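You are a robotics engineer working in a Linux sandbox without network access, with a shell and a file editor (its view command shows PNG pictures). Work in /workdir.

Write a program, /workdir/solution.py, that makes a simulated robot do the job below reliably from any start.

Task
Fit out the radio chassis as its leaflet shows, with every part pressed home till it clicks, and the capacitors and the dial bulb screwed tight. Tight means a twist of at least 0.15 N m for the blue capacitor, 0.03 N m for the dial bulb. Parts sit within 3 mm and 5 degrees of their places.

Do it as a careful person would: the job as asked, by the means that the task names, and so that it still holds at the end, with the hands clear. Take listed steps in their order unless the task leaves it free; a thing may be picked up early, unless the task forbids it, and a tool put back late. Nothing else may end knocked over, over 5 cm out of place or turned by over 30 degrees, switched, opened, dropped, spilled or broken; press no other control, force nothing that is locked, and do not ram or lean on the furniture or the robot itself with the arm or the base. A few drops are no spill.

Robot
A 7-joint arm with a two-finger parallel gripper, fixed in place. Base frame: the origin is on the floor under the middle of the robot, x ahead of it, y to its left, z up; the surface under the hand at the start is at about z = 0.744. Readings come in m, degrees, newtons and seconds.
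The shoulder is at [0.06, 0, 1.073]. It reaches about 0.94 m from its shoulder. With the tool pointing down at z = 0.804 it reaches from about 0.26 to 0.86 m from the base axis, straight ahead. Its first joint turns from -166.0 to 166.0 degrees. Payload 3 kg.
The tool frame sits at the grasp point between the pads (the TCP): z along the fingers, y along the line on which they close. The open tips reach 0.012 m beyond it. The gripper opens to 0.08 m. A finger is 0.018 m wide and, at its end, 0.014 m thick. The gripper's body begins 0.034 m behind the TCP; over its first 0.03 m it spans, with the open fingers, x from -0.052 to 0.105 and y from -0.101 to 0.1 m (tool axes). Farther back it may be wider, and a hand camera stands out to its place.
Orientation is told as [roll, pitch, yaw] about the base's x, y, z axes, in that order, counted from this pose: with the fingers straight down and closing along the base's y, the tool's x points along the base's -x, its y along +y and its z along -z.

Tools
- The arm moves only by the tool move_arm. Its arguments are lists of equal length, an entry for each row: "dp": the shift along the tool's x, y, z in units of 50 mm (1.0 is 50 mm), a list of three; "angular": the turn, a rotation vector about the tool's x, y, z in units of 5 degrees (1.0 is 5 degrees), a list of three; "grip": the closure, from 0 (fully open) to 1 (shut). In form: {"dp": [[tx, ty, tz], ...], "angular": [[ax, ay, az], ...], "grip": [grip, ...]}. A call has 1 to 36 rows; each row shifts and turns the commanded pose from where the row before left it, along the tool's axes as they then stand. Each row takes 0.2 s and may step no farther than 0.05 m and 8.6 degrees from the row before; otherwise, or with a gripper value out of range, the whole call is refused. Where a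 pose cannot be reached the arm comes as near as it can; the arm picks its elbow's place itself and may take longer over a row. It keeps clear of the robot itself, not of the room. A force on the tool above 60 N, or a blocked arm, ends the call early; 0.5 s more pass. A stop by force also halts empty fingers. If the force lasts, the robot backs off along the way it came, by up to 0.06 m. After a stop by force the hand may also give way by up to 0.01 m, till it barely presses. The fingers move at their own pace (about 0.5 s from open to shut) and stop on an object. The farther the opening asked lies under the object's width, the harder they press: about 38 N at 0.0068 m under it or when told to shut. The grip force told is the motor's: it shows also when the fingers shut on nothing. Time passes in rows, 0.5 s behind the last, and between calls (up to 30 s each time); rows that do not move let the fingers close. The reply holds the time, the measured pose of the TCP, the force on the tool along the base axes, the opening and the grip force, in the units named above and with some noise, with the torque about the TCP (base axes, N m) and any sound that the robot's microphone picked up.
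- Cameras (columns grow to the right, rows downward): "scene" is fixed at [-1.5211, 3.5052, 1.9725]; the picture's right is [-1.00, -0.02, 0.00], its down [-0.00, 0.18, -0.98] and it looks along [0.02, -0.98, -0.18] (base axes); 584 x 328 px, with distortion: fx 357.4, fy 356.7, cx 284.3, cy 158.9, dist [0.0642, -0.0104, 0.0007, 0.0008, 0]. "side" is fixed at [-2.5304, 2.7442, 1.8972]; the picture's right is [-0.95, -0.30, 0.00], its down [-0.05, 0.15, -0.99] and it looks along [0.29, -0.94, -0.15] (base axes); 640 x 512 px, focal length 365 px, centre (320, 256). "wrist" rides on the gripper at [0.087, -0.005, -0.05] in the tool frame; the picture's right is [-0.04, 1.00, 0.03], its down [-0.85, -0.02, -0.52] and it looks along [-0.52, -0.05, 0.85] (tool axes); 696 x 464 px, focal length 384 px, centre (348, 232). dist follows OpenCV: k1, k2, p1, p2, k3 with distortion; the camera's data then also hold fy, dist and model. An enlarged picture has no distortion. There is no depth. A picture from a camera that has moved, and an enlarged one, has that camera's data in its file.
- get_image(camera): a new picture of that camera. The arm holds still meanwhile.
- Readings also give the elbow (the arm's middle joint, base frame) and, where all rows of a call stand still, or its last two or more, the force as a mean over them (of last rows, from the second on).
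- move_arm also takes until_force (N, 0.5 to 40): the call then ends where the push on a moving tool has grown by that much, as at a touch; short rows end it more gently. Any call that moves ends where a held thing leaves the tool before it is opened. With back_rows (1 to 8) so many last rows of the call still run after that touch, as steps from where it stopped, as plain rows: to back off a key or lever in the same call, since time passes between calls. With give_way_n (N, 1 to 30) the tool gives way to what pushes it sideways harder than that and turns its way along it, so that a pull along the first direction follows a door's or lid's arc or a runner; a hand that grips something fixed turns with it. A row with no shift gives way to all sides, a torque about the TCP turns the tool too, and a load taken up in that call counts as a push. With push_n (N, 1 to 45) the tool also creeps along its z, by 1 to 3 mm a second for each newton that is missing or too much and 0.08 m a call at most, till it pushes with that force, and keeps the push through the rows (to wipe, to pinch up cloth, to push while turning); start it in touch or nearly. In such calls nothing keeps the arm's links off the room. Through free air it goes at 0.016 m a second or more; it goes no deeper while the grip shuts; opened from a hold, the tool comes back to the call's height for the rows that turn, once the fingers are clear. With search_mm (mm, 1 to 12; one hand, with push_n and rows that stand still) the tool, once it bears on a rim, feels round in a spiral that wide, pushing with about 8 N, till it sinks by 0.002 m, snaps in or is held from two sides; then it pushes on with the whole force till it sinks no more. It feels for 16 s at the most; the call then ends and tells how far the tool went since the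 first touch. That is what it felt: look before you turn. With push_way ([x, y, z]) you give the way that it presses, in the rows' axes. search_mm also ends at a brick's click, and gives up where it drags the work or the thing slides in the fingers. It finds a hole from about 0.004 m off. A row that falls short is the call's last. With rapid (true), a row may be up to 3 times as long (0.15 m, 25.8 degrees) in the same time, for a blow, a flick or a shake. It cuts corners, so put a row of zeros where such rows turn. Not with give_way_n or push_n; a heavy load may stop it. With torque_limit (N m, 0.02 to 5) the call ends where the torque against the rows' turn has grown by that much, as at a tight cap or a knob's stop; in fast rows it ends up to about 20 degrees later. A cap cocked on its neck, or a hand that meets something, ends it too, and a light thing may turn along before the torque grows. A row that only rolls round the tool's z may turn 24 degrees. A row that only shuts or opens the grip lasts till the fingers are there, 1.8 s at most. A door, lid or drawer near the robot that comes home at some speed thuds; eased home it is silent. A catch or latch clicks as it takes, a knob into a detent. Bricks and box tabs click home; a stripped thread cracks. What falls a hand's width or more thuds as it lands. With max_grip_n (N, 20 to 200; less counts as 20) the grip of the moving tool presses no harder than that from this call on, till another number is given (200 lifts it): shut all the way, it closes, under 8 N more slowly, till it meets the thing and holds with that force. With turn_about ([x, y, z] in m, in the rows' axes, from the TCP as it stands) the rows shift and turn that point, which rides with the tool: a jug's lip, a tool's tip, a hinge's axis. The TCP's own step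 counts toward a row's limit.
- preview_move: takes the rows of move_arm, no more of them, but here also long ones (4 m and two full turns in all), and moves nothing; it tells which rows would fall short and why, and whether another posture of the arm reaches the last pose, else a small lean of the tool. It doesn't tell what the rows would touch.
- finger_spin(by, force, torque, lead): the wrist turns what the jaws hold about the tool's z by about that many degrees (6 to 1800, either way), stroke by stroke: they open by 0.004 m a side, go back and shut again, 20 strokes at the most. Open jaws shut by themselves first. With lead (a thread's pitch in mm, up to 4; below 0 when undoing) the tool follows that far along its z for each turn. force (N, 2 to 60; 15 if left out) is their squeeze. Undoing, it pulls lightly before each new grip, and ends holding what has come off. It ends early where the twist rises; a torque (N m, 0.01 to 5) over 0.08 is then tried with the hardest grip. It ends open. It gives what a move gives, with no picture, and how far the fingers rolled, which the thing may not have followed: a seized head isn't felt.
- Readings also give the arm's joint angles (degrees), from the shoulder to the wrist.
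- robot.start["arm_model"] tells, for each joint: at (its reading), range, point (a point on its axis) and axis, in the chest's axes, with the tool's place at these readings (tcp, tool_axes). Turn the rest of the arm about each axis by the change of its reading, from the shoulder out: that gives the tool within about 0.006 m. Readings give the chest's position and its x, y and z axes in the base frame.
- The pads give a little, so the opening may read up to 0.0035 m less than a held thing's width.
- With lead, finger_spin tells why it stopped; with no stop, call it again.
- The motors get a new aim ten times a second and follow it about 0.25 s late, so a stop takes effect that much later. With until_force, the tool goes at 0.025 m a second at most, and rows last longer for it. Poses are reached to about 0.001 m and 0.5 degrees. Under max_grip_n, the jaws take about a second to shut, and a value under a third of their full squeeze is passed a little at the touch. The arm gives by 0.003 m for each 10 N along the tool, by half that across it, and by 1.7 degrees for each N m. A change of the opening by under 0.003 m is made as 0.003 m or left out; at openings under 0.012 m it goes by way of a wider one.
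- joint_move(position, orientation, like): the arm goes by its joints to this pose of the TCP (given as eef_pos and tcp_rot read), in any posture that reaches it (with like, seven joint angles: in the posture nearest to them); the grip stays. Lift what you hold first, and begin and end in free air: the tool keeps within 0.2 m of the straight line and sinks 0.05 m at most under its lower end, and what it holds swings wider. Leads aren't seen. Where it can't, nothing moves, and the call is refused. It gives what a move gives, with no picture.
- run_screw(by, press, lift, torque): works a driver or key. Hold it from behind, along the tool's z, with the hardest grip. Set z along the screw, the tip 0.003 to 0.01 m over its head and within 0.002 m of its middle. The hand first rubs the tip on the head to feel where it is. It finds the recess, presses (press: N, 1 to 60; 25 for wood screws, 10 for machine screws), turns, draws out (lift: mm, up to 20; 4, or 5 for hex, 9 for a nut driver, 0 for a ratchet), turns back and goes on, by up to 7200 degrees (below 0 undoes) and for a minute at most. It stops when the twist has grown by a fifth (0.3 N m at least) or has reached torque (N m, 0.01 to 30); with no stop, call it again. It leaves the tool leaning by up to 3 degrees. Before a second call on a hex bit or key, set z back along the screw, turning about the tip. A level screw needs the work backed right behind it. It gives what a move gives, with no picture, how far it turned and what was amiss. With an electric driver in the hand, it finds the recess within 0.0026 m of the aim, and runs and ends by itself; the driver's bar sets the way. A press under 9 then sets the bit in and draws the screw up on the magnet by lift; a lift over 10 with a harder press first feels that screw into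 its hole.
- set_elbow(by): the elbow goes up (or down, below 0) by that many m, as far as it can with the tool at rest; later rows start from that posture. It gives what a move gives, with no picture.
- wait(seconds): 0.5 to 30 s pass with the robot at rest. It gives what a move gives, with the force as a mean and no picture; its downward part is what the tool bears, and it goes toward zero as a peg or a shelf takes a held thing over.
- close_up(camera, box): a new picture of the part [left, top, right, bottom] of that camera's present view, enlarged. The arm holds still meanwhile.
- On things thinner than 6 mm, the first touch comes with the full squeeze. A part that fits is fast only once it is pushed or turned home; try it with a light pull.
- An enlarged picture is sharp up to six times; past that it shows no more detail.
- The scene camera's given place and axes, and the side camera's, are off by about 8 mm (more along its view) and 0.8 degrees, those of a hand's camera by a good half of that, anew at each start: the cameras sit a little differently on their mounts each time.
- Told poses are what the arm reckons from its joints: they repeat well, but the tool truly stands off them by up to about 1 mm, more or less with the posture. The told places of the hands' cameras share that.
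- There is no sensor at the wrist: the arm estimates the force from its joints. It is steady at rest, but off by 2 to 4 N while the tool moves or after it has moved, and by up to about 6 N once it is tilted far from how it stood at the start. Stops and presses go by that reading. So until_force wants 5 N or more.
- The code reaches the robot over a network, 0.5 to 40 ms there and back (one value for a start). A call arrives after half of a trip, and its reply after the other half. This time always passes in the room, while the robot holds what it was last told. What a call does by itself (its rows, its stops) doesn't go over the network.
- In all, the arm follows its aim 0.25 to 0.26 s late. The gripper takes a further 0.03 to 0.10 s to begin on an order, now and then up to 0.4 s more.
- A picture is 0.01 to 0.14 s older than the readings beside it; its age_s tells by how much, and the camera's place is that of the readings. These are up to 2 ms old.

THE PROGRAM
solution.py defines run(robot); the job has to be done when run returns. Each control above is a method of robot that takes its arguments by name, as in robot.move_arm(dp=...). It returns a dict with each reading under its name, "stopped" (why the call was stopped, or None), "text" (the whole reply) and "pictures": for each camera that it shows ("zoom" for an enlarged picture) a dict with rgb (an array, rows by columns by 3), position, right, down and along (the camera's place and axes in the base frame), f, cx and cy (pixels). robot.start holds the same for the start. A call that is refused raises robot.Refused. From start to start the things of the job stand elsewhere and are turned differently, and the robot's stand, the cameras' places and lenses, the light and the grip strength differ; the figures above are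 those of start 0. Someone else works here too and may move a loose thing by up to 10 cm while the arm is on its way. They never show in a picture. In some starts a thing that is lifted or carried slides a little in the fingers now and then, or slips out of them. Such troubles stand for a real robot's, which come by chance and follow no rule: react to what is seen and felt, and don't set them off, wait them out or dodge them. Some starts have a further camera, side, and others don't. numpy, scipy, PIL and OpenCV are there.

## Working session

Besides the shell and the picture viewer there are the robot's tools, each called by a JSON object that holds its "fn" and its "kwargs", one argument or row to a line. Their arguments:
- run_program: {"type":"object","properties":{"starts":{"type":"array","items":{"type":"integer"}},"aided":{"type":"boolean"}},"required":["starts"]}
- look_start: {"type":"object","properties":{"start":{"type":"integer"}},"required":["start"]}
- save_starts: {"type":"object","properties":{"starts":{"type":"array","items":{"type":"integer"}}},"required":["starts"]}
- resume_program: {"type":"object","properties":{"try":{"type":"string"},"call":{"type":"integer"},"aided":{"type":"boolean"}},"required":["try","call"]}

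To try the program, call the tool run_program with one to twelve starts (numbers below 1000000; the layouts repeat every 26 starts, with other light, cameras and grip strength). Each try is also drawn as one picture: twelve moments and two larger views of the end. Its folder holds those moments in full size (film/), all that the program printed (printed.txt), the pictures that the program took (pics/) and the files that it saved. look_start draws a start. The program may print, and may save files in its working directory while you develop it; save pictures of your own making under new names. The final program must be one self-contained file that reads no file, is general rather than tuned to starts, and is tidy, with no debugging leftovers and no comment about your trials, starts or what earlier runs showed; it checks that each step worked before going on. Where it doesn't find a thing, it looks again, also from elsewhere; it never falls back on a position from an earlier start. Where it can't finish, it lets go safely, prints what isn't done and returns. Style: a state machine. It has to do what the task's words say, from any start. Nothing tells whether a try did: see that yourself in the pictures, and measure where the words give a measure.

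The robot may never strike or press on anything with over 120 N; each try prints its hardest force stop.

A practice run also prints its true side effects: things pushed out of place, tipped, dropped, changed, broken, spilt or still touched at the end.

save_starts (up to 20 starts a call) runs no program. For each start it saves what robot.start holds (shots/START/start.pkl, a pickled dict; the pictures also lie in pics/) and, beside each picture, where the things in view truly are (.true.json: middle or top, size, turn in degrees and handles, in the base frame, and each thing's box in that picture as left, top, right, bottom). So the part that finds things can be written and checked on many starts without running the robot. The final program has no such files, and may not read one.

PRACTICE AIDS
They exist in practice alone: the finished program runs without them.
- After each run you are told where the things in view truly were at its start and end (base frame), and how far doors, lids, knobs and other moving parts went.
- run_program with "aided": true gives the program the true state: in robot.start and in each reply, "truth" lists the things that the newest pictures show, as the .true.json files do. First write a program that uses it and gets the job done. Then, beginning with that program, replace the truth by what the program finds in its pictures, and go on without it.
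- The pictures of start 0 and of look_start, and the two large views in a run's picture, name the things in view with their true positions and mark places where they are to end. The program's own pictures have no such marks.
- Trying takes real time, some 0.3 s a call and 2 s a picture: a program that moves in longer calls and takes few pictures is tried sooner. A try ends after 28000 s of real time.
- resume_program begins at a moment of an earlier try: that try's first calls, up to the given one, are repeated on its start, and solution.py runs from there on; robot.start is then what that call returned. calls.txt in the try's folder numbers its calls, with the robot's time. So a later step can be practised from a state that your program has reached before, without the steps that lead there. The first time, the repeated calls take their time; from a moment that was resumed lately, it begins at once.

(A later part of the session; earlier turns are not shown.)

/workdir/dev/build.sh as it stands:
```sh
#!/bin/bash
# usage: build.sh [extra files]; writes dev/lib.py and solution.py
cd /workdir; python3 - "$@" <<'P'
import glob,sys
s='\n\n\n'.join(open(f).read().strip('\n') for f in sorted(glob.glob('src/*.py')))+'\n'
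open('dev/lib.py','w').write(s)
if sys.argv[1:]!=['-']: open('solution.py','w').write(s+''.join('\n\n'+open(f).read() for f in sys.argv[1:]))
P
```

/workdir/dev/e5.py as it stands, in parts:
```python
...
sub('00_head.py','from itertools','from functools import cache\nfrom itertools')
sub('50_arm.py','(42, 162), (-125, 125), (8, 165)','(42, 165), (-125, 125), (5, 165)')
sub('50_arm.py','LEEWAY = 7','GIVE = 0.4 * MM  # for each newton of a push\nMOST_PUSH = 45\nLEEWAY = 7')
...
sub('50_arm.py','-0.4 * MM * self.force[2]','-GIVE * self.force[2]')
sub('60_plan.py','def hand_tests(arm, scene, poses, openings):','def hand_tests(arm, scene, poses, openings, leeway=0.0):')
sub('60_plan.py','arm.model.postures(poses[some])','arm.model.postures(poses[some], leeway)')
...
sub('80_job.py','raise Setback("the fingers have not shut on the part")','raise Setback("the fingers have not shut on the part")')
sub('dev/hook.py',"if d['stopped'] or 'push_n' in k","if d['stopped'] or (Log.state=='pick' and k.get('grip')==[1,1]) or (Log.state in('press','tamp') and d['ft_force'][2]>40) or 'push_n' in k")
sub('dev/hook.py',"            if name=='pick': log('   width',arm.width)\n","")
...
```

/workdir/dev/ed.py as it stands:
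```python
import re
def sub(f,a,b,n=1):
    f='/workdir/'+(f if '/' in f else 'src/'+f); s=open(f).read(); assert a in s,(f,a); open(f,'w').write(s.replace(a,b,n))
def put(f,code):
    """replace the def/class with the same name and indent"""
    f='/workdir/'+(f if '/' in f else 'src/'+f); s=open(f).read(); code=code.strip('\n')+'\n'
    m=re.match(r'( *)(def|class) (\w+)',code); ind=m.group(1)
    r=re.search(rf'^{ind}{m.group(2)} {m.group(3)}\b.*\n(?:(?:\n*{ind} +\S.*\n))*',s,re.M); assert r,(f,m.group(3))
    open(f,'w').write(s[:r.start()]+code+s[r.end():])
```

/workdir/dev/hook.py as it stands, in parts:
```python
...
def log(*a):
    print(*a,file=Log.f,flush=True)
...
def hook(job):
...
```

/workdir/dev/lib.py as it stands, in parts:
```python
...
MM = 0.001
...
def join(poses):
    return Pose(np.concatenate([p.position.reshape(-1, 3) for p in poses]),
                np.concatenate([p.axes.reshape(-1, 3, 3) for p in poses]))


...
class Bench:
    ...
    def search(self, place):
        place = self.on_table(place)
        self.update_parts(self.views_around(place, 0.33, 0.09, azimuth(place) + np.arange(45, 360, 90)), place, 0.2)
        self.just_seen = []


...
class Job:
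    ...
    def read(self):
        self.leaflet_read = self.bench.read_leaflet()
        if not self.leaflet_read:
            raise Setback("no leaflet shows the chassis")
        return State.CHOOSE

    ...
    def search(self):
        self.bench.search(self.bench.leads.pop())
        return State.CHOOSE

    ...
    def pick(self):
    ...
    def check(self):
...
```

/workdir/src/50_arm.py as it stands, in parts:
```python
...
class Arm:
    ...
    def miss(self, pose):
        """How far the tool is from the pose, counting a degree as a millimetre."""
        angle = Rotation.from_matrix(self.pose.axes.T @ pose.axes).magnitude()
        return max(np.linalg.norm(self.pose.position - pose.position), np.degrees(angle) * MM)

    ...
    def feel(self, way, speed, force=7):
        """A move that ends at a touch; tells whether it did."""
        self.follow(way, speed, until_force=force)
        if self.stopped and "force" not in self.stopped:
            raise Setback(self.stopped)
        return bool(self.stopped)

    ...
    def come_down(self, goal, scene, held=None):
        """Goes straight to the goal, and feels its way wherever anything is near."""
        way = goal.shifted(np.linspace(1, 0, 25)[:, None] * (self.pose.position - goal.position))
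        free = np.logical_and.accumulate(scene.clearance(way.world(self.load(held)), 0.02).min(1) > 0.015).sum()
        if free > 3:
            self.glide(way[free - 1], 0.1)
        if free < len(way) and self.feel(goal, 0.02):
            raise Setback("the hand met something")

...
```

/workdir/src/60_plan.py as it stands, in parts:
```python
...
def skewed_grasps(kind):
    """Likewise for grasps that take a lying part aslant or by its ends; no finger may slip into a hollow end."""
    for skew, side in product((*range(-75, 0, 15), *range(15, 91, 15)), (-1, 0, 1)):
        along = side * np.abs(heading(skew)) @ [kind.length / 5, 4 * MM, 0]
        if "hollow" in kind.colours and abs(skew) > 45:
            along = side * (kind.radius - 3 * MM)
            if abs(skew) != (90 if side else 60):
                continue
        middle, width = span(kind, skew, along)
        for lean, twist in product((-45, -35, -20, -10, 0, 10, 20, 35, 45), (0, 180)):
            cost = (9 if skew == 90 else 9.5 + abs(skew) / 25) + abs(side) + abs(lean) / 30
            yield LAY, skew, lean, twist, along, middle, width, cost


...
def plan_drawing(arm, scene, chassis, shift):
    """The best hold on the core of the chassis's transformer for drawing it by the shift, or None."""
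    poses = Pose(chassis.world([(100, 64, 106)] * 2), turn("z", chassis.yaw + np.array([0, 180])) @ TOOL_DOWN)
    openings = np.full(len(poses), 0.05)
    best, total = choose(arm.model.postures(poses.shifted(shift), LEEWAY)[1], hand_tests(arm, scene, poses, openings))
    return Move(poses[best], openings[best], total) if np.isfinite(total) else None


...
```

{"fn": "run_program", "kwargs": {
  "starts": [2,19,5,3],
  "aided": true
}}

```text
start 2: the program ran to its end; ended at 2127 s after 1328 calls; force stops 0; side effects: none; picture: runs/033_start2/film.png
truly, at the start (base frame, m): radio chassis middle [0.42, 0.546, 0.782], turned -48.0 degrees; red valve middle [0.26, 0.486, 0.748], turned -114.0 degrees; grey valve middle [0.201, 0.717, 0.782], turned -166.0 degrees; gold valve middle [0.084, 0.72, 0.748], turned -59.0 degrees; small glass valve middle [0.441, 0.748, 0.742], turned 46.0 degrees; small glass valve middle [0.123, 0.656, 0.742], turned 176.0 degrees; small glass valve middle [0.126, 0.749, 0.742], turned -30.0 degrees; screening can middle [0.402, 0.257, 0.748], turned 83.0 degrees; screening can middle [0.777, 0.309, 0.748], turned -117.0 degrees; screening can middle [0.618, 0.573, 0.748], turned 141.0 degrees; copper coil middle [0.14, 0.507, 0.747], turned 161.0 degrees; copper coil middle [0.154, 0.787, 0.747], turned -75.0 degrees; blue capacitor middle [0.656, 0.23, 0.745], turned -19.0 degrees; blue capacitor middle [0.518, 0.386, 0.745], turned 52.0 degrees; dial bulb middle [0.367, 0.38, 0.738], turned -2.0 degrees; white fuse middle [0.672, 0.413, 0.76], turned 136.0 degrees
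truly, at the end (base frame, m): radio chassis middle [0.399, 0.529, 0.782], turned -50.0 degrees; red valve middle [0.439, 0.577, 0.821], turned 8.0 degrees; grey valve middle [0.475, 0.534, 0.821], turned -174.0 degrees; gold valve middle [0.402, 0.525, 0.821], turned -50.0 degrees; small glass valve middle [0.43, 0.393, 0.808], turned 114.0 degrees; small glass valve middle [0.272, 0.585, 0.808], turned -139.0 degrees; small glass valve middle [0.351, 0.489, 0.808], turned -156.0 degrees; screening can middle [0.271, 0.585, 0.809], turned -18.0 degrees; screening can middle [0.351, 0.489, 0.809], turned 143.0 degrees; screening can middle [0.43, 0.393, 0.809], turned -40.0 degrees; copper coil middle [0.311, 0.537, 0.81], turned -81.0 degrees; copper coil middle [0.391, 0.441, 0.81], turned 123.0 degrees; blue capacitor middle [0.441, 0.478, 0.814], turned -160.0 degrees; blue capacitor middle [0.479, 0.431, 0.814], turned -145.0 degrees; dial bulb middle [0.365, 0.57, 0.795], turned -176.0 degrees; white fuse middle [0.326, 0.617, 0.792], turned -50.0 degrees
make_room: the hand met something
set_down: stopped in row 11: the held thing left the tool; the commanded pose is now the measured one
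insert: stopped in row 5: the held thing left the tool; the commanded pose is now the measured one
press: the part does not click
press: the part does not click
pick: stopped in row 4: the held thing left the tool; the commanded pose is now the measured one
All parts are fitted.

start 19: the program ran to its end; ended at 1842 s after 1171 calls; force stops 0; side effects: none; picture: runs/033_start19/film.png
truly, at the start (base frame, m): radio chassis middle [0.647, 0.164, 0.79], turned -91.0 degrees; red valve middle [0.505, 0.351, 0.783], turned 10.0 degrees; gold valve middle [0.474, 0.399, 0.756], turned -103.0 degrees; grey valve middle [0.715, 0.539, 0.756], turned 154.0 degrees; small glass valve middle [0.545, 0.381, 0.777], turned 12.0 degrees; small glass valve middle [0.447, 0.214, 0.751], turned 38.0 degrees; small glass valve middle [0.487, 0.225, 0.751], turned -56.0 degrees; screening can middle [0.395, -0.006, 0.756], turned 46.0 degrees; screening can middle [0.466, 0.109, 0.756], turned -27.0 degrees; copper coil middle [0.602, 0.518, 0.756], turned -28.0 degrees; copper coil middle [0.368, 0.37, 0.756], turned 180.0 degrees; blue capacitor middle [0.791, 0.218, 0.754], turned -121.0 degrees; blue capacitor middle [0.658, -0.242, 0.754], turned -145.0 degrees; white fuse middle [0.763, -0.115, 0.768], turned 87.0 degrees; black aerial rod middle [0.814, -0.117, 0.769], turned 87.0 degrees; letter l block middle [0.443, 0.627, 0.752], turned -67.0 degrees
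truly, at the end (base frame, m): radio chassis middle [0.622, 0.164, 0.79], turned -94.0 degrees; red valve middle [0.685, 0.171, 0.829], turned 24.0 degrees; gold valve middle [0.681, 0.115, 0.829], turned -154.0 degrees; grey valve middle [0.622, 0.159, 0.829], turned -47.0 degrees; small glass valve middle [0.56, 0.168, 0.816], turned -140.0 degrees; small glass valve middle [0.552, 0.044, 0.816], turned 117.0 degrees; screening can middle [0.568, 0.292, 0.817], turned -38.0 degrees; screening can middle [0.56, 0.168, 0.817], turned 103.0 degrees; screening can middle [0.552, 0.044, 0.817], turned 166.0 degrees; copper coil middle [0.556, 0.106, 0.818], turned -125.0 degrees; copper coil middle [0.564, 0.23, 0.818], turned -170.0 degrees; blue capacitor middle [0.614, 0.038, 0.822], turned 149.0 degrees; blue capacitor middle [0.618, 0.098, 0.822], turned 115.0 degrees; dial bulb middle [0.625, 0.217, 0.804], turned -160.0 degrees; white fuse middle [0.629, 0.278, 0.801], turned 86.0 degrees; black aerial rod middle [0.691, 0.261, 0.839], turned 86.0 degrees
coil: it is not seen between the fingers
press: the part does not click
All parts are fitted.

start 5: the program crashed; ended at 1718 s after 1058 calls; force stops 0; side effects: valve screen is still touched; picture: runs/033_start5/film.png
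truly, at the start (base frame, m): radio chassis middle [0.415, 0.207, 0.787], turned 6.0 degrees; red valve middle [0.533, 0.4, 0.787], turned -73.0 degrees; grey valve middle [0.366, 0.5, 0.752], turned -129.0 degrees; gold valve middle [0.541, 0.531, 0.753], turned 4.0 degrees; small glass valve middle [0.412, 0.527, 0.746], turned -87.0 degrees; small glass valve middle [0.65, 0.584, 0.746], turned -27.0 degrees; small glass valve middle [0.721, 0.34, 0.746], turned -92.0 degrees; screening can middle [0.391, -0.011, 0.752], turned 53.0 degrees; screening can middle [0.68, 0.106, 0.752], turned 95.0 degrees; screening can middle [0.401, 0.069, 0.752], turned -170.0 degrees; copper coil middle [0.434, 0.365, 0.752], turned -150.0 degrees; copper coil middle [0.65, 0.18, 0.752], turned 9.0 degrees; blue capacitor middle [0.879, -0.059, 0.75], turned -3.0 degrees; blue capacitor middle [0.602, 0.065, 0.75], turned -39.0 degrees; dial bulb middle [0.659, -0.147, 0.743], turned -41.0 degrees; white fuse middle [0.668, -0.052, 0.765], turned 104.0 degrees
truly, at the end (base frame, m): radio chassis middle [0.415, 0.206, 0.787], turned 6.0 degrees; red valve middle [0.397, 0.267, 0.826], turned -86.0 degrees; grey valve middle [0.453, 0.273, 0.826], turned -125.0 degrees; gold valve middle [0.42, 0.206, 0.826], turned 0.0 degrees; small glass valve middle [0.547, 0.156, 0.813], turned -89.0 degrees; screening can middle [0.546, 0.155, 0.846], turned -85.0 degrees; screening can middle [0.421, 0.143, 0.814], turned -33.0 degrees; copper coil middle [0.484, 0.149, 0.815], turned -45.0 degrees; blue capacitor middle [0.542, 0.219, 0.819], turned -115.0 degrees; blue capacitor middle [0.482, 0.213, 0.819], turned -152.0 degrees; parts holder middle [0.615, -0.066, 0.752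], turned -76.0 degrees; valve holder middle [0.58, 0.436, 0.744], turned -83.0 degrees; radio leaflet middle [0.88, 0.239, 0.874], turned -82.0 degrees
pick: stopped in row 5: the held thing left the tool; the commanded pose is now the measured one
press: the part does not click
press: the part does not click
Traceback (most recent call last):
  File "solution.py", line 2247, in run
    try: job.run()
         ~~~~~~~^^
  File "solution.py", line 1832, in run
    state = getattr(self, state.name.lower())()
  File "solution.py", line 2220, in g
    if name in('insert','press') and job.held: log(f'   short {job.short_of_seat()*1000:.1f} aside',((arm.pose.position-job.seating.pose.position)*1000).round(1)[:2])
                                                               ~~~~~~~~~~~~~~~~~^^
  File "solution.py", line 2062, in short_of_seat
    return self.arm.pose.position[2] - self.seating.pose.position[2]
                                       ^^^^^^^^^^^^^^^^^
AttributeError: 'NoneType' object has no attribute 'pose'

start 3: the program ran to its end; ended at 1820 s after 1119 calls; force stops 0; side effects: none; picture: runs/033_start3/film.png
truly, at the start (base frame, m): radio chassis middle [0.504, 0.47, 0.781], turned -52.0 degrees; grey valve middle [0.198, 0.568, 0.747], turned 131.0 degrees; screening can middle [0.699, 0.137, 0.747], turned -61.0 degrees; screening can middle [0.542, 0.131, 0.747], turned -74.0 degrees; screening can middle [0.7, 0.452, 0.747], turned -162.0 degrees; copper coil middle [0.279, 0.654, 0.77], turned -111.0 degrees; copper coil middle [0.219, 0.718, 0.746], turned 40.0 degrees; blue capacitor middle [0.747, 0.192, 0.744], turned 146.0 degrees; blue capacitor middle [0.493, 0.211, 0.744], turned 130.0 degrees; dial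 bulb middle [0.849, 0.274, 0.737], turned -87.0 degrees; white fuse middle [0.727, 0.344, 0.759], turned 139.0 degrees; black aerial rod middle [0.761, 0.384, 0.759], turned 139.0 degrees
truly, at the end (base frame, m): radio chassis middle [0.488, 0.456, 0.781], turned -56.0 degrees; red valve middle [0.532, 0.501, 0.819], turned 31.0 degrees; grey valve middle [0.564, 0.454, 0.819], turned -35.0 degrees; gold valve middle [0.49, 0.452, 0.819], turned -78.0 degrees; small glass valve middle [0.437, 0.421, 0.806], turned -81.0 degrees; small glass valve middle [0.507, 0.319, 0.806], turned -84.0 degrees; screening can middle [0.367, 0.524, 0.807], turned -90.0 degrees; screening can middle [0.437, 0.421, 0.807], turned 67.0 degrees; screening can middle [0.507, 0.319, 0.807], turned -159.0 degrees; copper coil middle [0.402, 0.472, 0.808], turned -177.0 degrees; copper coil middle [0.472, 0.37, 0.808], turned 58.0 degrees; blue capacitor middle [0.525, 0.402, 0.812], turned 129.0 degrees; blue capacitor middle [0.559, 0.352, 0.812], turned 159.0 degrees; dial bulb middle [0.458, 0.5, 0.794], turned 13.0 degrees; white fuse middle [0.423, 0.551, 0.791], turned 124.0 degrees; black aerial rod middle [0.482, 0.575, 0.829], turned 124.0 degrees
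fuse: the fingers have not shut on it
glass valve: the fingers have not shut on it
press: the part does not click
press: the part does not click
All parts are fitted.
```

```bash
cd /workdir; for s in 2 19 3; do echo == $s; grep -A7 "MAKE_ROOM" runs/033_start$s/log.txt | cut -c1-200; done; echo; grep -B4 -A3 "w 0.00[0-3]\|w 0.0 " runs/033_start3/log.txt | cut -c1-200 | head -40
```

```text
== 2
[1248s #710 p142 cpu81] MAKE_ROOM glass valve
   chassis True moved [0.4 0.6 0.5] -0.03 err [-0.2 -0.7]
      #719 move_arm {'until_force': 7} [530.8 513.  835.9] F [-0.4, 1.1, 1.7] T [-0.18, 0.12, 0.02] w 0.0495 | stopped in row 6: UF
   !! SETBACK the hand met something [0.531 0.513 0.836] [ 64.  45. -20.  91.  19.  48. -95.]
[1263s #719 p144 cpu81] RECOVER glass valve
[1265s #720 p144 cpu85] MAKE_ROOM glass valve
   chassis True moved [-0.1 -0.1  0.1] 0.02 err [-0.4 -0.9]
      #731 move_arm {} [530.7 513.3 835.8] F [-1.1, 0.3, 4.1] T [-0.37, 0.03, -0.34] w 0.0347 | mean force: [-1.09, 0.53, 3.84]
      #732 move_arm {'until_force': 30} [508.7 492.9 835.7] F [9.2, 5.9, 2.7] T [0.58, -0.32, -0.79] w 0.0351 | 
   chassis True moved [ 1.3  3.6 -0.1] -2.24 err [-0.3 -1.7]
[1294s #740 p148 cpu85] INSPECT glass valve
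   saw glass valve s0.63 tilt 93 (true 90) err [-1.  -0.9 -2.3]
   grasp glass valve use2 c11.6 skew0 lean-20 roll0 at [-2.  0. 12.] w20.2 open27 xyz [0.44  0.747 0.74 ]
== 19
[157s #115 p38 cpu30] MAKE_ROOM dial bulb
   chassis True moved [-0.3  0.  -0.3] 0.02 err [0.3 0.1]
      #125 move_arm {} [708.5  66.2 845.2] F [-3.8, -1.2, 6.8] T [0.96, 0.3, 0.48] w 0.0348 | mean force: [-3.05, -0.12, 6.4]
      #126 move_arm {'until_force': 30} [679.2  64.  844.9] F [11.2, -3.2, 2.5] T [0.69, -1.41, -1.1] w 0.0348 | 
   chassis True moved [5.2 3.2 0.2] -2.94 err [ 0.1 -0.2]
[183s #134 p42 cpu31] INSPECT dial bulb
   saw dial bulb s0.67 tilt 88 (true 90) err [0.4 0.3 0. ]
   grasp dial bulb use2 c14.4 skew-90 lean0 roll-2 at [ 2.  0. 12.] w33.0 open47 xyz [0.808 0.073 0.747]
== 3
[863s #444 p99 cpu47] MAKE_ROOM grey valve
   chassis True moved [ 0.   0.1 -0.2] -0.04 err [ 0.3 -0.1]
      #454 move_arm {} [612.8 432.3 835. ] F [-3.7, -2.6, 4.8] T [0.02, -0.27, 0.1] w 0.0347 | mean force: [-2.94, -1.99, 4.62]
      #455 move_arm {'until_force': 30} [593.9 410.5 835.4] F [17.5, 5.5, 0.4] T [0.24, -0.03, -1.2] w 0.035 | 
   chassis True moved [3.2 7.9 0.1] -3.94 err [0.7 0. ]
[891s #463 p103 cpu48] INSPECT grey valve
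   saw screening can s0.75 tilt 90 (true 90) err [0.7 0.  0.8]
[898s #469 p105 cpu48] INSPECT grey valve

   saw glass valve s0.49 tilt 92 (true 90) err [ 0.5 -0.2 -0.5]
   grasp glass valve use2 c17.5 skew-75 lean-9 roll2 at [-7. -1. 10.] w57.6 open72 xyz [0.343 0.801 0.74 ]
[1224s #699 p146 cpu74] PICK glass valve
   sight pick glass valve s0.64 tilt 92 (true 90) err [ 0.4 -0.6 -0.5] off [-0.1 -0.4 -0. ]
      #707 move_arm {} [344.8 801.3 753. ] F [0.0, -3.9, -0.4] T [0.45, -0.2, -0.14] w 0.0 | mean force: [-0.11, -3.55, 0.2]
[1246s #709 p147 cpu74] INSPECT glass valve
   saw glass valve s0.31 tilt 89 (true 90) err [ 0.1  0.3 -0.5]
   grasp glass valve use2 c24.7 skew-45 lean-28 roll-7 at [ 1. -7. 18.] w38.8 open53 xyz [0.328 0.844 0.74 ]
```

```bash
cd /workdir; grep -n -m1 -A14 "INSPECT fuse" runs/033_start3/log.txt | cut -c1-200; echo; tail -42 runs/033_start5/log.txt | cut -c1-200
```

```text
42:[335s #194 p52 cpu27] INSPECT fuse
43-   saw aerial rod s0.53 tilt 91 (true 9) err [ 1.1 -0.4 -1.7]
44-   saw fuse s0.48 tilt 89 (true 27) err [-0.2  0.9 -1.5]
45-   grasp fuse use0 c3.4 skew-0 lean20 roll0 at [-5. -0. 11.] w9.6 open24 xyz [0.727 0.345 0.757]
46-[346s #200 p54 cpu28] PICK fuse
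47-   sight pick fuse s0.56 tilt 89 (true 27) err [ 0.   0.6 -1.4] off [ 0.3 -0.3  0.1]
48-      #207 move_arm {} [727.7 345.  769.3] F [-2.3, 0.5, -0.7] T [-0.34, -0.17, 0.05] w 0.018 | mean force: [-2.26, 0.65, -0.82]
49-[357s #209 p55 cpu28] INSPECT fuse
50-   saw aerial rod s0.61 tilt 90 (true 9) err [ 0.9 -0.  -0.3]
51-   saw fuse s0.50 tilt 90 (true 27) err [ 0.5 -0.   0.8]
52-   grasp fuse use0 c3.8 skew0 lean20 roll0 at [ 5. -0. 11.] w9.6 open24 xyz [0.728 0.344 0.76 ]
53-[364s #216 p57 cpu29] PICK fuse
54-   sight pick fuse s0.51 tilt 90 (true 27) err [ 1.  -0.4  0.6] off [ 0.5 -0.4 -0.1]
55-      #223 move_arm {} [726.8 345.2 772. ] F [0.1, 0.6, -0.5] T [0.02, -0.14, 0.14] w 0.0082 | mean force: [-0.02, 0.52, -0.41]
56-[374s #224 p58 cpu29] INSERT fuse

[1599s #980 p188 cpu65] CHECK screening can
   chassis True moved [ 0.1 -0.2  0.2] -0.01 err [ 0.  -0.8]
   sight check screening can s0.72 tilt 0 (true 0) err [-0.1 -0.1 -0.1] off [-0.2  0.3 -0.6]
[1600s #982 p189 cpu65] INSPECT screening can
   saw screening can s0.73 tilt 90 (true 90) err [-0.9 -0.3  0.8]
   grasp screening can use2 c8.3 skew0 lean20 roll-0 at [-1. -0.  2.] w31.1 open45 xyz [ 0.39  -0.011  0.753]
[1610s #988 p191 cpu66] PICK screening can
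   sight pick screening can s0.75 tilt 90 (true 90) err [-0.9 -0.4  0.4] off [-0.  -0.1 -0.3]
      #995 move_arm {} [390.1 -11.5 755.5] F [-0.4, 1.7, 3.0] T [-0.01, -0.18, 0.24] w 0.0309 | mean force: [-0.42, 1.71, 3.07]
[1622s #996 p192 cpu66] SET_DOWN screening can
      #1000 move_arm {'until_force': 7} [335.8 491.5 755.4] F [-0.5, 1.2, 2.2] T [-0.1, -0.2, 0.11] w 0.0309 | stopped in row 13: UF
[1636s #1002 p192 cpu66] INSPECT screening can
   saw screening can s0.76 tilt 90 (true 90) err [ 0.2 -0.9  0.1]
   grasp screening can use1 c2.6 skew-0 lean45 roll-0 at [12. -0. 16.] w31.1 open45 xyz [0.336 0.492 0.752]
[1645s #1009 p194 cpu67] PICK screening can
   sight pick screening can s0.71 tilt 90 (true 90) err [ 0.1 -0.7  0. ] off [-0.   0.2 -0.1]
      #1016 move_arm {} [355.1 496.8 755.5] F [-1.2, 3.6, 4.4] T [-0.2, -0.4, 0.43] w 0.0315 | mean force: [-1.06, 3.63, 4.54]
[1654s #1017 p195 cpu67] SET_DOWN screening can
   held screening can s0.58 tilt 0 (true 0) err [ 1.1  0.5 -0.9] | prior  [ 1.3  1.1 -0.7] slid 0.3
      #1024 move_arm {'until_force': 7} [335.  521.3 789.7] F [-0.4, 2.9, 4.1] T [-0.36, -0.47, 0.3] w 0.0309 | stopped in row 13: UF
[1672s #1026 p196 cpu67] INSPECT screening can
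   saw screening can s0.70 tilt 0 (true 0) err [ 0.6 -1.3 -0.2]
   grasp screening can use0 c0.2 skew-0 lean90 roll0 at [ 0.  0. 26.] w31.1 open45 xyz [0.331 0.521 0.77 ]
[1683s #1033 p198 cpu67] PICK screening can
   sight pick screening can s0.72 tilt 0 (true 0) err [ 0.7 -1.2 -0.3] off [ 0.1  0.1 -0.1]
      #1040 move_arm {} [330.7 520.9 796.2] F [-0.7, -0.7, 0.7] T [0.06, -0.24, 0.14] w 0.0313 | mean force: [-0.86, -0.64, 0.73]
[1692s #1041 p199 cpu67] INSERT screening can
   held screening can s0.73 tilt 0 (true 1) err [1.  0.2 0.8] | prior  [ 1.6 -0.   0.5] slid 0.3
   chassis True moved [-0.2  0.2 -0.1] -0.03 err [-0.2 -0.6]
   held screening can s0.78 tilt 0 (true 1) err [0.9 0.1 0.6] | prior  [0.9 0.4 0.6] slid 0.3
   chassis True moved [ 0.3  0.2 -0. ] -0.09 err [ 0.1 -0.4]
      #1052 move_arm {'until_force': 7} [545.6 155.1 843.2] F [-0.2, -1.2, 1.9] T [0.04, -0.11, 0.09] w 0.0313 | stopped in row 16: UF
   short 2.1 aside [-0.6  0.4]
[1710s #1052 p201 cpu68] PRESS screening can
      #1053 move_arm {'push_n': 10} [545.6 155.1 843.2] F [-3.4, -2.7, 10.9] T [0.02, -0.03, 0.09] w 0.0313 | mean force: [-3.08, -2.47, 9.73]
      #1054 move_arm {'push_n': 18} [545.1 154.8 843. ] F [-3.9, -2.6, 18.1] T [0.05, 0.08, 0.14] w 0.0313 | mean force: [-3.79, -2.52, 16.92]
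      #1055 move_arm {'push_n': 26} [545.2 154.6 843.2] F [-5.9, -5.2, 26.9] T [0.02, 0.05, 0.13] w 0.0313 | mean force: [-5.78, -4.88, 25.74]
   !! SETBACK the part does not click [0.545 0.155 0.843] [ 29.  17. -11. 136.   7.  27. -51.]
[1714s #1055 p201 cpu68] RECOVER screening can
      #1056 move_arm {'until_force': 7} [545.2 155.1 842.7] F [0.6, -1.4, 0.7] T [0.07, 0.02, 0.02] w 0.0313 | stopped in row 2: UF
[1718s #1058 p201 cpu68] INSERT screening can
[1718s #1058 p201 cpu68] END ['screening can', 'screening can']
```

```bash
cd /workdir; grep -A22 "use0.*lean\(76\|64\)" runs/033_start5/log.txt | grep -v "chassis\|^\[" | cut -c1-150 | head -48; cat runs/0{2[3-9],3[0-3]}_start*/log.txt | python3 -c "
import sys,re,collections,numpy as np
L=sys.stdin.read().split('\n'); Z=collections.defaultdict(list)
for i,l in enumerate(L):
    m=re.match(r'\s+saw (.*?) s([\d.]+) tilt (\d+) \(true (\d+)\) err \[(.*?)\]',l)
    if m:
        e=np.array([float(x) for x in m.group(5).split()])
        if np.linalg.norm(e)<5: Z['clip' if m.group(1) in('fuse','aerial rod') else 'lie' if 60<int(m.group(3))<120 else 'stand'].append(e)
    m=re.match(r'\s+grasp (.*?) use. c([\d.]+) skew(\S+) (.*?) xyz',l)
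    if m and (abs(int(m.group(3)))>10 or float(m.group(2))>12):
        w=re.search(r' w ([\d.]+)',' '.join(L[i+1:i+5])); nx=[x.split('] ')[1][:8] for x in L[i+2:i+14] if x.startswith('[')][:2]
        print(m.group(1)[:6],m.group(2),m.group(3),m.group(4),'->',w and w.group(1),nx)
for k,v in Z.items(): print(k,len(v),np.mean(v,0).round(2),np.std(v,0).round(2),np.abs(v).max(0))
"
```

```text
   grasp glass valve use0 c3.1 skew0 lean64 roll-0 at [-8. -0. 17.] w20.4 open34 xyz [0.331 0.521 0.766]
   sight pick glass valve s0.40 tilt 0 (true 0) err [ 0.2 -1.1 -0.2] off [ 0.3  0.  -0.1]
      #599 move_arm {} [331.3 520.8 784.6] F [0.4, -1.4, 1.3] T [0.22, 0.06, 0.17] w 0.0189 | mean force: [0.39, -1.39, 1.29]
   held glass valve s0.59 tilt 0 (true 0) err [ 0.1 -0.3  0.1] | prior  [ 0.6 -0.6  0.7] slid 0.3
   held glass valve s0.58 tilt 0 (true 0) err [ 0.6 -0.3  0.4] | prior  [ 0.7 -0.3  0.3] slid 0.3
      #611 move_arm {'until_force': 7} [295.3 130.5 838.8] F [-0.8, 1.4, 5.5] T [-0.05, -0.15, 0.22] w 0.0189 | stopped in row 9: UF
   short 6.6 aside [0.1 0.6]
      #612 move_arm {'push_n': 10} [295.1 130.3 838.1] F [0.1, 1.6, 8.8] T [-0.05, -0.21, 0.22] w 0.0189 | mean force: [-0.3, 1.32, 8.44]
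      #613 move_arm {'push_n': 18} [295.  130.3 835.8] F [-0.4, 0.9, 17.8] T [0.06, -0.28, 0.19] w 0.0189 | mean force: [-0.63, 1.08, 15.3]
      #614 move_arm {'push_n': 26} [295.1 130.4 831.6] F [0.4, 0.3, 26.9] T [0.12, -0.24, 0.24] w 0.0189 | mean force: [0.66, 0.91, 21.44] / heard: sn
      #615 move_arm {'until_force': 7} [295.  130.3 831.7] F [2.1, 2.5, 4.5] T [0.12, -0.33, 0.24] w 0.0189 | stopped in row 2: UF
   sight check glass valve s0.52 tilt 0 (true 0) err [-0.3 -0.7 -0.9] off [-0.1 -0.  -1.4]
   saw glass valve s0.50 tilt 92 (true 90) err [ 0.3 -0.4 -0.4]
   grasp glass valve use2 c11.6 skew-90 lean-0 roll2 at [ 0. -0.  9.] w58.0 open65 xyz [0.721 0.34  0.746]
--
   grasp coil use0 c1.6 skew0 lean76 roll-0 at [-6. -0. 23.] w31.5 open45 xyz [0.332 0.52  0.768]
   sight pick coil s0.64 tilt 0 (true 0) err [ 0.2 -0.7 -0.1] off [-0.2  0.6  0. ]
      #815 move_arm {} [331.9 519.3 791.6] F [0.4, -1.8, 0.4] T [0.17, -0.05, 0.11] w 0.0309 | mean force: [0.48, -1.85, 0.53]
   held coil s0.79 tilt 0 (true 0) err [-0.3  0.  -0. ] | prior  [-0.3 -0.1 -0.2] slid 0.4
   held coil s0.76 tilt 0 (true 0) err [ 0.6 -0.3  0.5] | prior  [ 0.5 -0.5  0.7] slid 0.2
      #827 move_arm {'until_force': 7} [358.5 136.6 840.2] F [0.2, 0.7, 1.6] T [-0.1, -0.11, 0.14] w 0.0308 | stopped in row 10: UF
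   short 1.2 aside [ 0.3 -0.2]
      #828 move_arm {'push_n': 10} [358.5 136.4 840. ] F [0.0, 1.4, 9.3] T [-0.06, -0.05, 0.12] w 0.0308 | mean force: [-0.04, 1.56, 8.56]
      #829 move_arm {'push_n': 18} [358.6 136.5 838.8] F [-1.6, 2.0, 18.8] T [-0.12, -0.02, 0.08] w 0.0308 | mean force: [-1.49, 1.61, 16.41] / heard:
      #830 move_arm {'until_force': 7} [358.5 136.5 838.8] F [-0.8, -0.5, 2.8] T [-0.13, -0.28, 0.06] w 0.0308 | stopped in row 2: UF
   sight check coil s0.75 tilt 0 (true 0) err [-0.3 -0.6  0. ] off [ 0.2 -0.1 -0.3]
   saw coil s0.66 tilt 90 (true 90) err [-0.5 -0.8 -0.5]
   grasp coil use2 c9.0 skew-0 lean-0 roll0 at [12. -0.  0.] w31.4 open45 xyz [0.65  0.179 0.751]
   sight pick coil s0.70 tilt 90 (true 90) err [-0.5 -0.8 -0.3] off [-0.1 -0.   0.2]
--
   grasp screening can use0 c3.0 skew-0 lean64 roll0 at [12. -0. 24.] w31.1 open45 xyz [0.33 0.52 0.77]
   sight pick screening can s0.72 tilt 0 (true 0) err [ 0.2 -0.7 -0.3] off [-0.5  0.1 -0.3]
      #946 move_arm {} [329.3 519.7 796.4] F [-1.4, -0.1, 5.2] T [-0.1, -0.31, 0.05] w 0.0309 | mean force: [-1.21, -0.01, 4.28]
   held screening can s0.71 tilt 0 (true 0) err [ 0.1 -0.2  0.3] | prior  [ 0.4  0.1 -0.1] slid 0.6
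   held screening can s0.72 tilt 0 (true 0) err [-0.5  0.   0.8] | prior  [-0.4  0.2  0.7] slid 0.3
      #958 move_arm {'until_force': 7} [295.8 130.5 843.6] F [0.6, 1.0, 2.3] T [-0.02, -0.2, 0.26] w 0.0309 | stopped in row 14: UF
   short 2.5 aside [-0.3 -0.3]
      #959 move_arm {'push_n': 10} [295.7 130.3 840.7] F [0.2, 1.1, 8.7] T [-0.01, -0.31, 0.28] w 0.0309 | mean force: [0.62, 1.35, 5.59]
      #960 move_arm {'push_n': 18} [295.5 130.1 840.6] F [-0.8, -0.4, 16.4] T [-0.03, -0.32, 0.22] w 0.0309 | mean force: [-1.31, -0.28, 17.5]
      #961 move_arm {'push_n': 26} [295.5 130.2 840.5] F [-2.1, -0.8, 27.2] T [0.1, -0.21, 0.24] w 0.0309 | mean force: [-0.98, -0.81, 25.77]
   !! SETBACK the part does not click [0.295 0.13  0.841] [  12.   -5.   24.  164.  -15.   44. -196.]
      #962 move_arm {'until_force': 7} [295.7 130.4 840.5] F [0.5, 1.5, 2.6] T [-0.09, -0.15, 0.25] w 0.0309 | stopped in row 2: UF
   held screening can s0.69 tilt 0 (true 1) err [ 0.1  0.  -0.7] | prior  [ 0.5 -0.3 -0.6] slid 0.4
   held screening can s0.67 tilt 0 (true 1) err [ 0.5  0.6 -0.2] | prior  [ 0.7  0.5 -0.4] slid 0.2
grey v 12.8 45 lean-0 roll2 at [-0.  2.  7.] w52.0 open66 -> None ['SET_DOWN', 'INSPECT ']
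gold v 15.7 60 lean10 roll3 at [-3.  4.  9.] w70.8 open78 -> None ['SET_DOWN', 'RECOVER ']
screen 13.3 -30 lean5 roll-7 at [-2. -0.  9.] w45.9 open60 -> None ['SET_DOWN', 'INSPECT ']
gold v 13.9 30 lean-9 roll1 at [-17.  -5.   6.] w36.8 open51 -> None ['SET_DOWN', 'INSPECT ']
capaci 12.0 -83 lean7 roll-0 at [4. 0. 8.] w67.4 open80 -> None ['SET_DOWN', 'INSPECT ']
capaci 14.1 -30 lean17 roll0 at [ 4.  0. 10.] w40.4 open54 -> None ['SET_DOWN', 'INSPECT ']
red va 13.0 0 lean-35 roll14 at [-12.  -0.   8.] w30.9 open45 -> None ['SET_DOWN', 'INSPECT ']
coil 11.1 83 lean7 roll-5 at [-0.  0.  8.] w60.3 open74 -> None ['SET_DOWN', 'INSPECT ']
screen 14.5 -45 lean-14 roll-0 at [3. 1. 9.] w60.5 open74 -> None ['SET_DOWN', 'INSPECT ']
coil 12.2 -0 lean20 roll-14 at [-2.  0. 13.] w29.8 open44 -> 0.0279 ['SET_DOWN', 'INSPECT ']
dial b 12.9 -90 lean0 roll-3 at [-7. -0. 10.] w32.9 open47 -> 0.0316 ['SET_DOWN', 'INSPECT ']
screen 15.8 -0 lean10 roll7 at [-19.   0.   9.] w30.5 open45 -> 0.0296 ['SET_DOWN', 'INSPECT ']
capaci 14.9 -45 lean-14 roll1 at [-11.  -6.   9.] w46.0 open60 -> 0.0262 ['SET_DOWN', 'INSPECT ']
screen 14.7 0 lean-10 roll22 at [15.  0. 15.] w31.1 open38 -> 0.0298 ['SET_DOWN', 'INSPECT ']
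glass  12.8 0 lean-20 roll-7 at [10.  0. 18.] w20.4 open34 -> 0.0189 ['SET_DOWN', 'INSPECT ']
glass  12.2 -90 lean-0 roll1 at [-2. -0. 11.] w58.0 open72 -> 0.0578 ['SET_DOWN', 'INSPECT ']
glass  14.4 0 lean20 roll-0 at [-12.   0.  13.] w20.4 open34 -> 0.0328 ['RECOVER ', 'INSPECT ']
glass  11.5 90 lean0 roll-2 at [0. 0. 9.] w55.3 open69 -> 0.0551 ['SET_DOWN', 'INSPECT ']
glass  14.9 90 lean-0 roll-1 at [-7.  0. 10.] w55.3 open62 -> 0.0548 ['SET_DOWN', 'INSPECT ']
screen 14.7 -45 lean7 roll-1 at [-11.   7.   4.] w50.2 open64 -> 0.0348 ['SET_DOWN', 'INSPECT ']
dial b 14.4 -90 lean0 roll-2 at [ 2.  0. 12.] w33.0 open47 -> 0.0316 ['SET_DOWN', 'INSPECT ']
capaci 13.8 90 lean-0 roll-0 at [ 2.  0. 10.] w69.9 open77 -> 0.0687 ['SET_DOWN', 'INSPECT ']
glass  13.3 -45 lean0 roll1 at [-0. -2.  9.] w45.7 open60 -> 0.0186 ['SET_DOWN', 'INSPECT ']
screen 14.8 -90 lean0 roll0 at [-15.  -0.   5.] w66.5 open80 -> 0.0659 ['SET_DOWN', 'INSPECT ']
capaci 12.7 90 lean-0 roll-0 at [2. 0. 6.] w70.0 open77 -> 0.0694 ['SET_DOWN', 'INSPECT ']
screen 10.9 -90 lean0 roll-0 at [-12.   0.   1.] w66.5 open80 -> 0.0663 ['SET_DOWN', 'INSPECT ']
dial b 13.0 -90 lean0 roll-2 at [-7.  0. 10.] w32.9 open47 -> 0.0316 ['SET_DOWN', 'INSPECT ']
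glass  17.5 -75 lean-9 roll2 at [-7. -1. 10.] w57.6 open72 -> 0.0 ['INSPECT ', 'PICK gla']
glass  24.7 -45 lean-28 roll-7 at [ 1. -7. 18.] w38.8 open53 -> 0.0184 ['SET_DOWN', 'INSPECT ']
capaci 14.7 -45 lean-14 roll1 at [-11.  -6.   9.] w46.1 open60 -> 0.0262 ['SET_DOWN', 'INSPECT ']
glass  11.6 -90 lean-0 roll2 at [ 0. -0.  9.] w58.0 open65 -> 0.058 ['SET_DOWN', 'INSPECT ']
lie 300 [-0.01 -0.38 -0.37] [0.6  0.6  0.66] [1.7 2.1 2.8]
stand 175 [ 0.1  -0.25 -0.09] [0.52 0.57 0.48] [1.5 1.4 1.3]
clip 36 [ 0.04 -0.36 -0.2 ] [0.72 0.62 0.85] [1.4 1.3 2. ]
```

```bash
cd /workdir/dev; grep -l "!! ERROR" ../runs/0{2[5-9],3}*/log.txt; python3 - <<'E'
from ed import *
sub('60_plan.py','(100, 64, 106)','(100, 64, 108)')
sub('60_plan.py','(*range(-75, 0, 15), *range(15, 91, 15))','(-60, -45, -30, -15, 15, 30, 45, 60, 90)')
sub('50_arm.py','if free < len(way) and self.feel(goal, 0.02):','if free < len(way) and self.feel(goal, 0.02) and self.miss(goal) > 1.2 * MM:')
sub('dev/hook.py',"and job.held: log","and job.held and job.seating: log")
sub('dev/hook.py',"] END',","] END',__import__('resource').getrusage(0).ru_maxrss//1024,")
E
cd ..; dev/build.sh dev/hook.py; python3 -c "import solution"; cat > dev/brief.sh <<'E'
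#!/bin/bash
# usage: brief.sh RUN : unusual events of each start
cd /workdir; for f in runs/$1_start*/log.txt; do echo "== $f"; awk '/^\[/{st=$1" "$2" "$3" "$5" "$6" "$7; n[$5]++} /!!|MISSING|limit at|chassis False|sight check.* s0\.[012]|sight pick.* s0\.[01]|saw.* s0\.(1|2[0-4])|slid ([3-9]|[0-9][0-9])/{print st" |"$0} /END/{print} END{for(k in n) printf "%s:%d ",k,n[k]; print ""}' $f | sed 's/  */ /g; s/T \[[^]]*\]//; s/mean force: \[[^]]*\]//; s/; the commanded pose is now the measured one//' | cut -c1-${2:-170}; done
E
chmod +x dev/brief.sh; dev/brief.sh 033 | head -50; df -h /workdir | tail -1; du -sh runs
```

```text
== runs/033_start19/log.txt
[373s #223 p58 INSERT fuse | chassis False moved [0. 0. 0.] 0.0 err [-0.1 -0.2]
[1293s #771 p156 PICK coil | sight pick coil s0.04 tilt 90 (true 90) err [38. 60.8 -0.5] off [-0.1 0.2 -0. ]
[1575s #982 p193 INSPECT screening can | MISSING {'screening can': 1}
[1585s #989 p195 SEARCH screening can | MISSING {'screening can': 1}
[1696s #1069 p211 PRESS screening can | !! SETBACK the part does not click [0.561 0.168 0.846] [ 26. 19. -7. 132. 4. 30. -128.]
[1842s #1171 p227 cpu81] END []
SET_DOWN:21 READ:1 RECOVER:1 INSPECT:40 SCREW:3 PICK:38 MAKE_ROOM:1 SEARCH:1 CHECK:16 END:1 INSERT:17 OVERLOOK:1 SURVEY:1 FINISH:1 PRESS:14 
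== runs/033_start2/log.txt
[1248s #710 p142 MAKE_ROOM glass valve | !! SETBACK the hand met something [0.531 0.513 0.836] [ 64. 45. -20. 91. 19. 48. -95.]
[1428s #832 p164 SET_DOWN coil | !! SETBACK stopped in row 11: the held thing left the tool [0.137 0.557 0.872] [ 86. 19. -10. 130. 89. 39. -61.]
[1615s #963 p188 INSERT coil | !! SETBACK stopped in row 5: the held thing left the tool [0.186 0.598 0.936] [ 84. 20. -7. 113. 3. 47. -80.]
[1811s #1102 p214 PRESS screening can | !! SETBACK the part does not click [0.27 0.585 0.834] [ 56. 33. 15. 111. -13. 37. -104.]
[1834s #1119 p216 PRESS screening can | !! SETBACK the part does not click [0.35 0.489 0.833] [ 46. 26. 13. 123. -11. 32. -117.]
[2023s #1249 p237 PICK screening can | !! SETBACK stopped in row 4: the held thing left the tool [0.52 0.174 0.789] [ 15. 43. 12. 101. -21. 83. -6.]
[2127s #1328 p252 cpu107] END []
SET_DOWN:25 READ:1 RECOVER:6 INSPECT:45 MAKE_ROOM:2 SCREW:3 PICK:43 SEARCH:3 CHECK:16 END:1 INSERT:19 OVERLOOK:1 SURVEY:1 FINISH:1 PRESS:15 
== runs/033_start3/log.txt
[1536s #916 p185 PRESS screening can | !! SETBACK the part does not click [0.368 0.524 0.833] [ 48. 31. 12. 114. -11. 36. 3.]
[1543s #922 p185 INSERT screening can | chassis False moved [0. 0. 0.] 0.0 err [ 0.5 -0.2]
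[1670s #1012 p200 PRESS screening can | !! SETBACK the part does not click [0.506 0.319 0.833] [ 13. 24. 22. 127. -18. 30. 44.]
[1820s #1119 p216 cpu92] END []
SET_DOWN:17 READ:1 RECOVER:2 INSPECT:37 MAKE_ROOM:1 SCREW:3 PICK:35 CHECK:16 END:1 INSERT:18 OVERLOOK:1 SURVEY:1 FINISH:1 PRESS:15 
== runs/033_start5/log.txt
[642s #358 p80 PICK capacitor | !! SETBACK stopped in row 5: the held thing left the tool [0.318 0.397 0.839] [ 55. 13. 2. 142. -1. 24. -84.]
[820s #425 p94 SET_DOWN gold valve | held gold valve s0.72 tilt 8 (true 10) err [-1.2 0.3 0.6] | prior [-1.5 -0.1 0.2] slid 6.0
[1058s #600 p125 INSERT glass valve | chassis False moved [0. 0. 0.] 0.0 err [-0.2 -1. ]
[1173s #679 p138 INSERT glass valve | held glass valve s0.64 tilt 0 (true 0) err [ 0.9 0.5 -0.1] | prior [ 0.9 0.6 -3.1] slid 3.3
[1568s #958 p186 PRESS screening can | !! SETBACK the part does not click [0.295 0.13 0.841] [ 12. -5. 24. 164. -15. 44. -196.]
[1710s #1052 p201 PRESS screening can | !! SETBACK the part does not click [0.545 0.155 0.843] [ 29. 17. -11. 136. 7. 27. -51.]
[1718s #1058 p201 cpu68] END ['screening can', 'screening can']
SET_DOWN:18 READ:1 RECOVER:3 INSPECT:34 SCREW:3 PICK:34 SEARCH:1 CHECK:14 END:1 INSERT:17 OVERLOOK:1 SURVEY:1 PRESS:13 
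/dev/vda        252G  6.0G   76G   8% /
2.9G	runs
```

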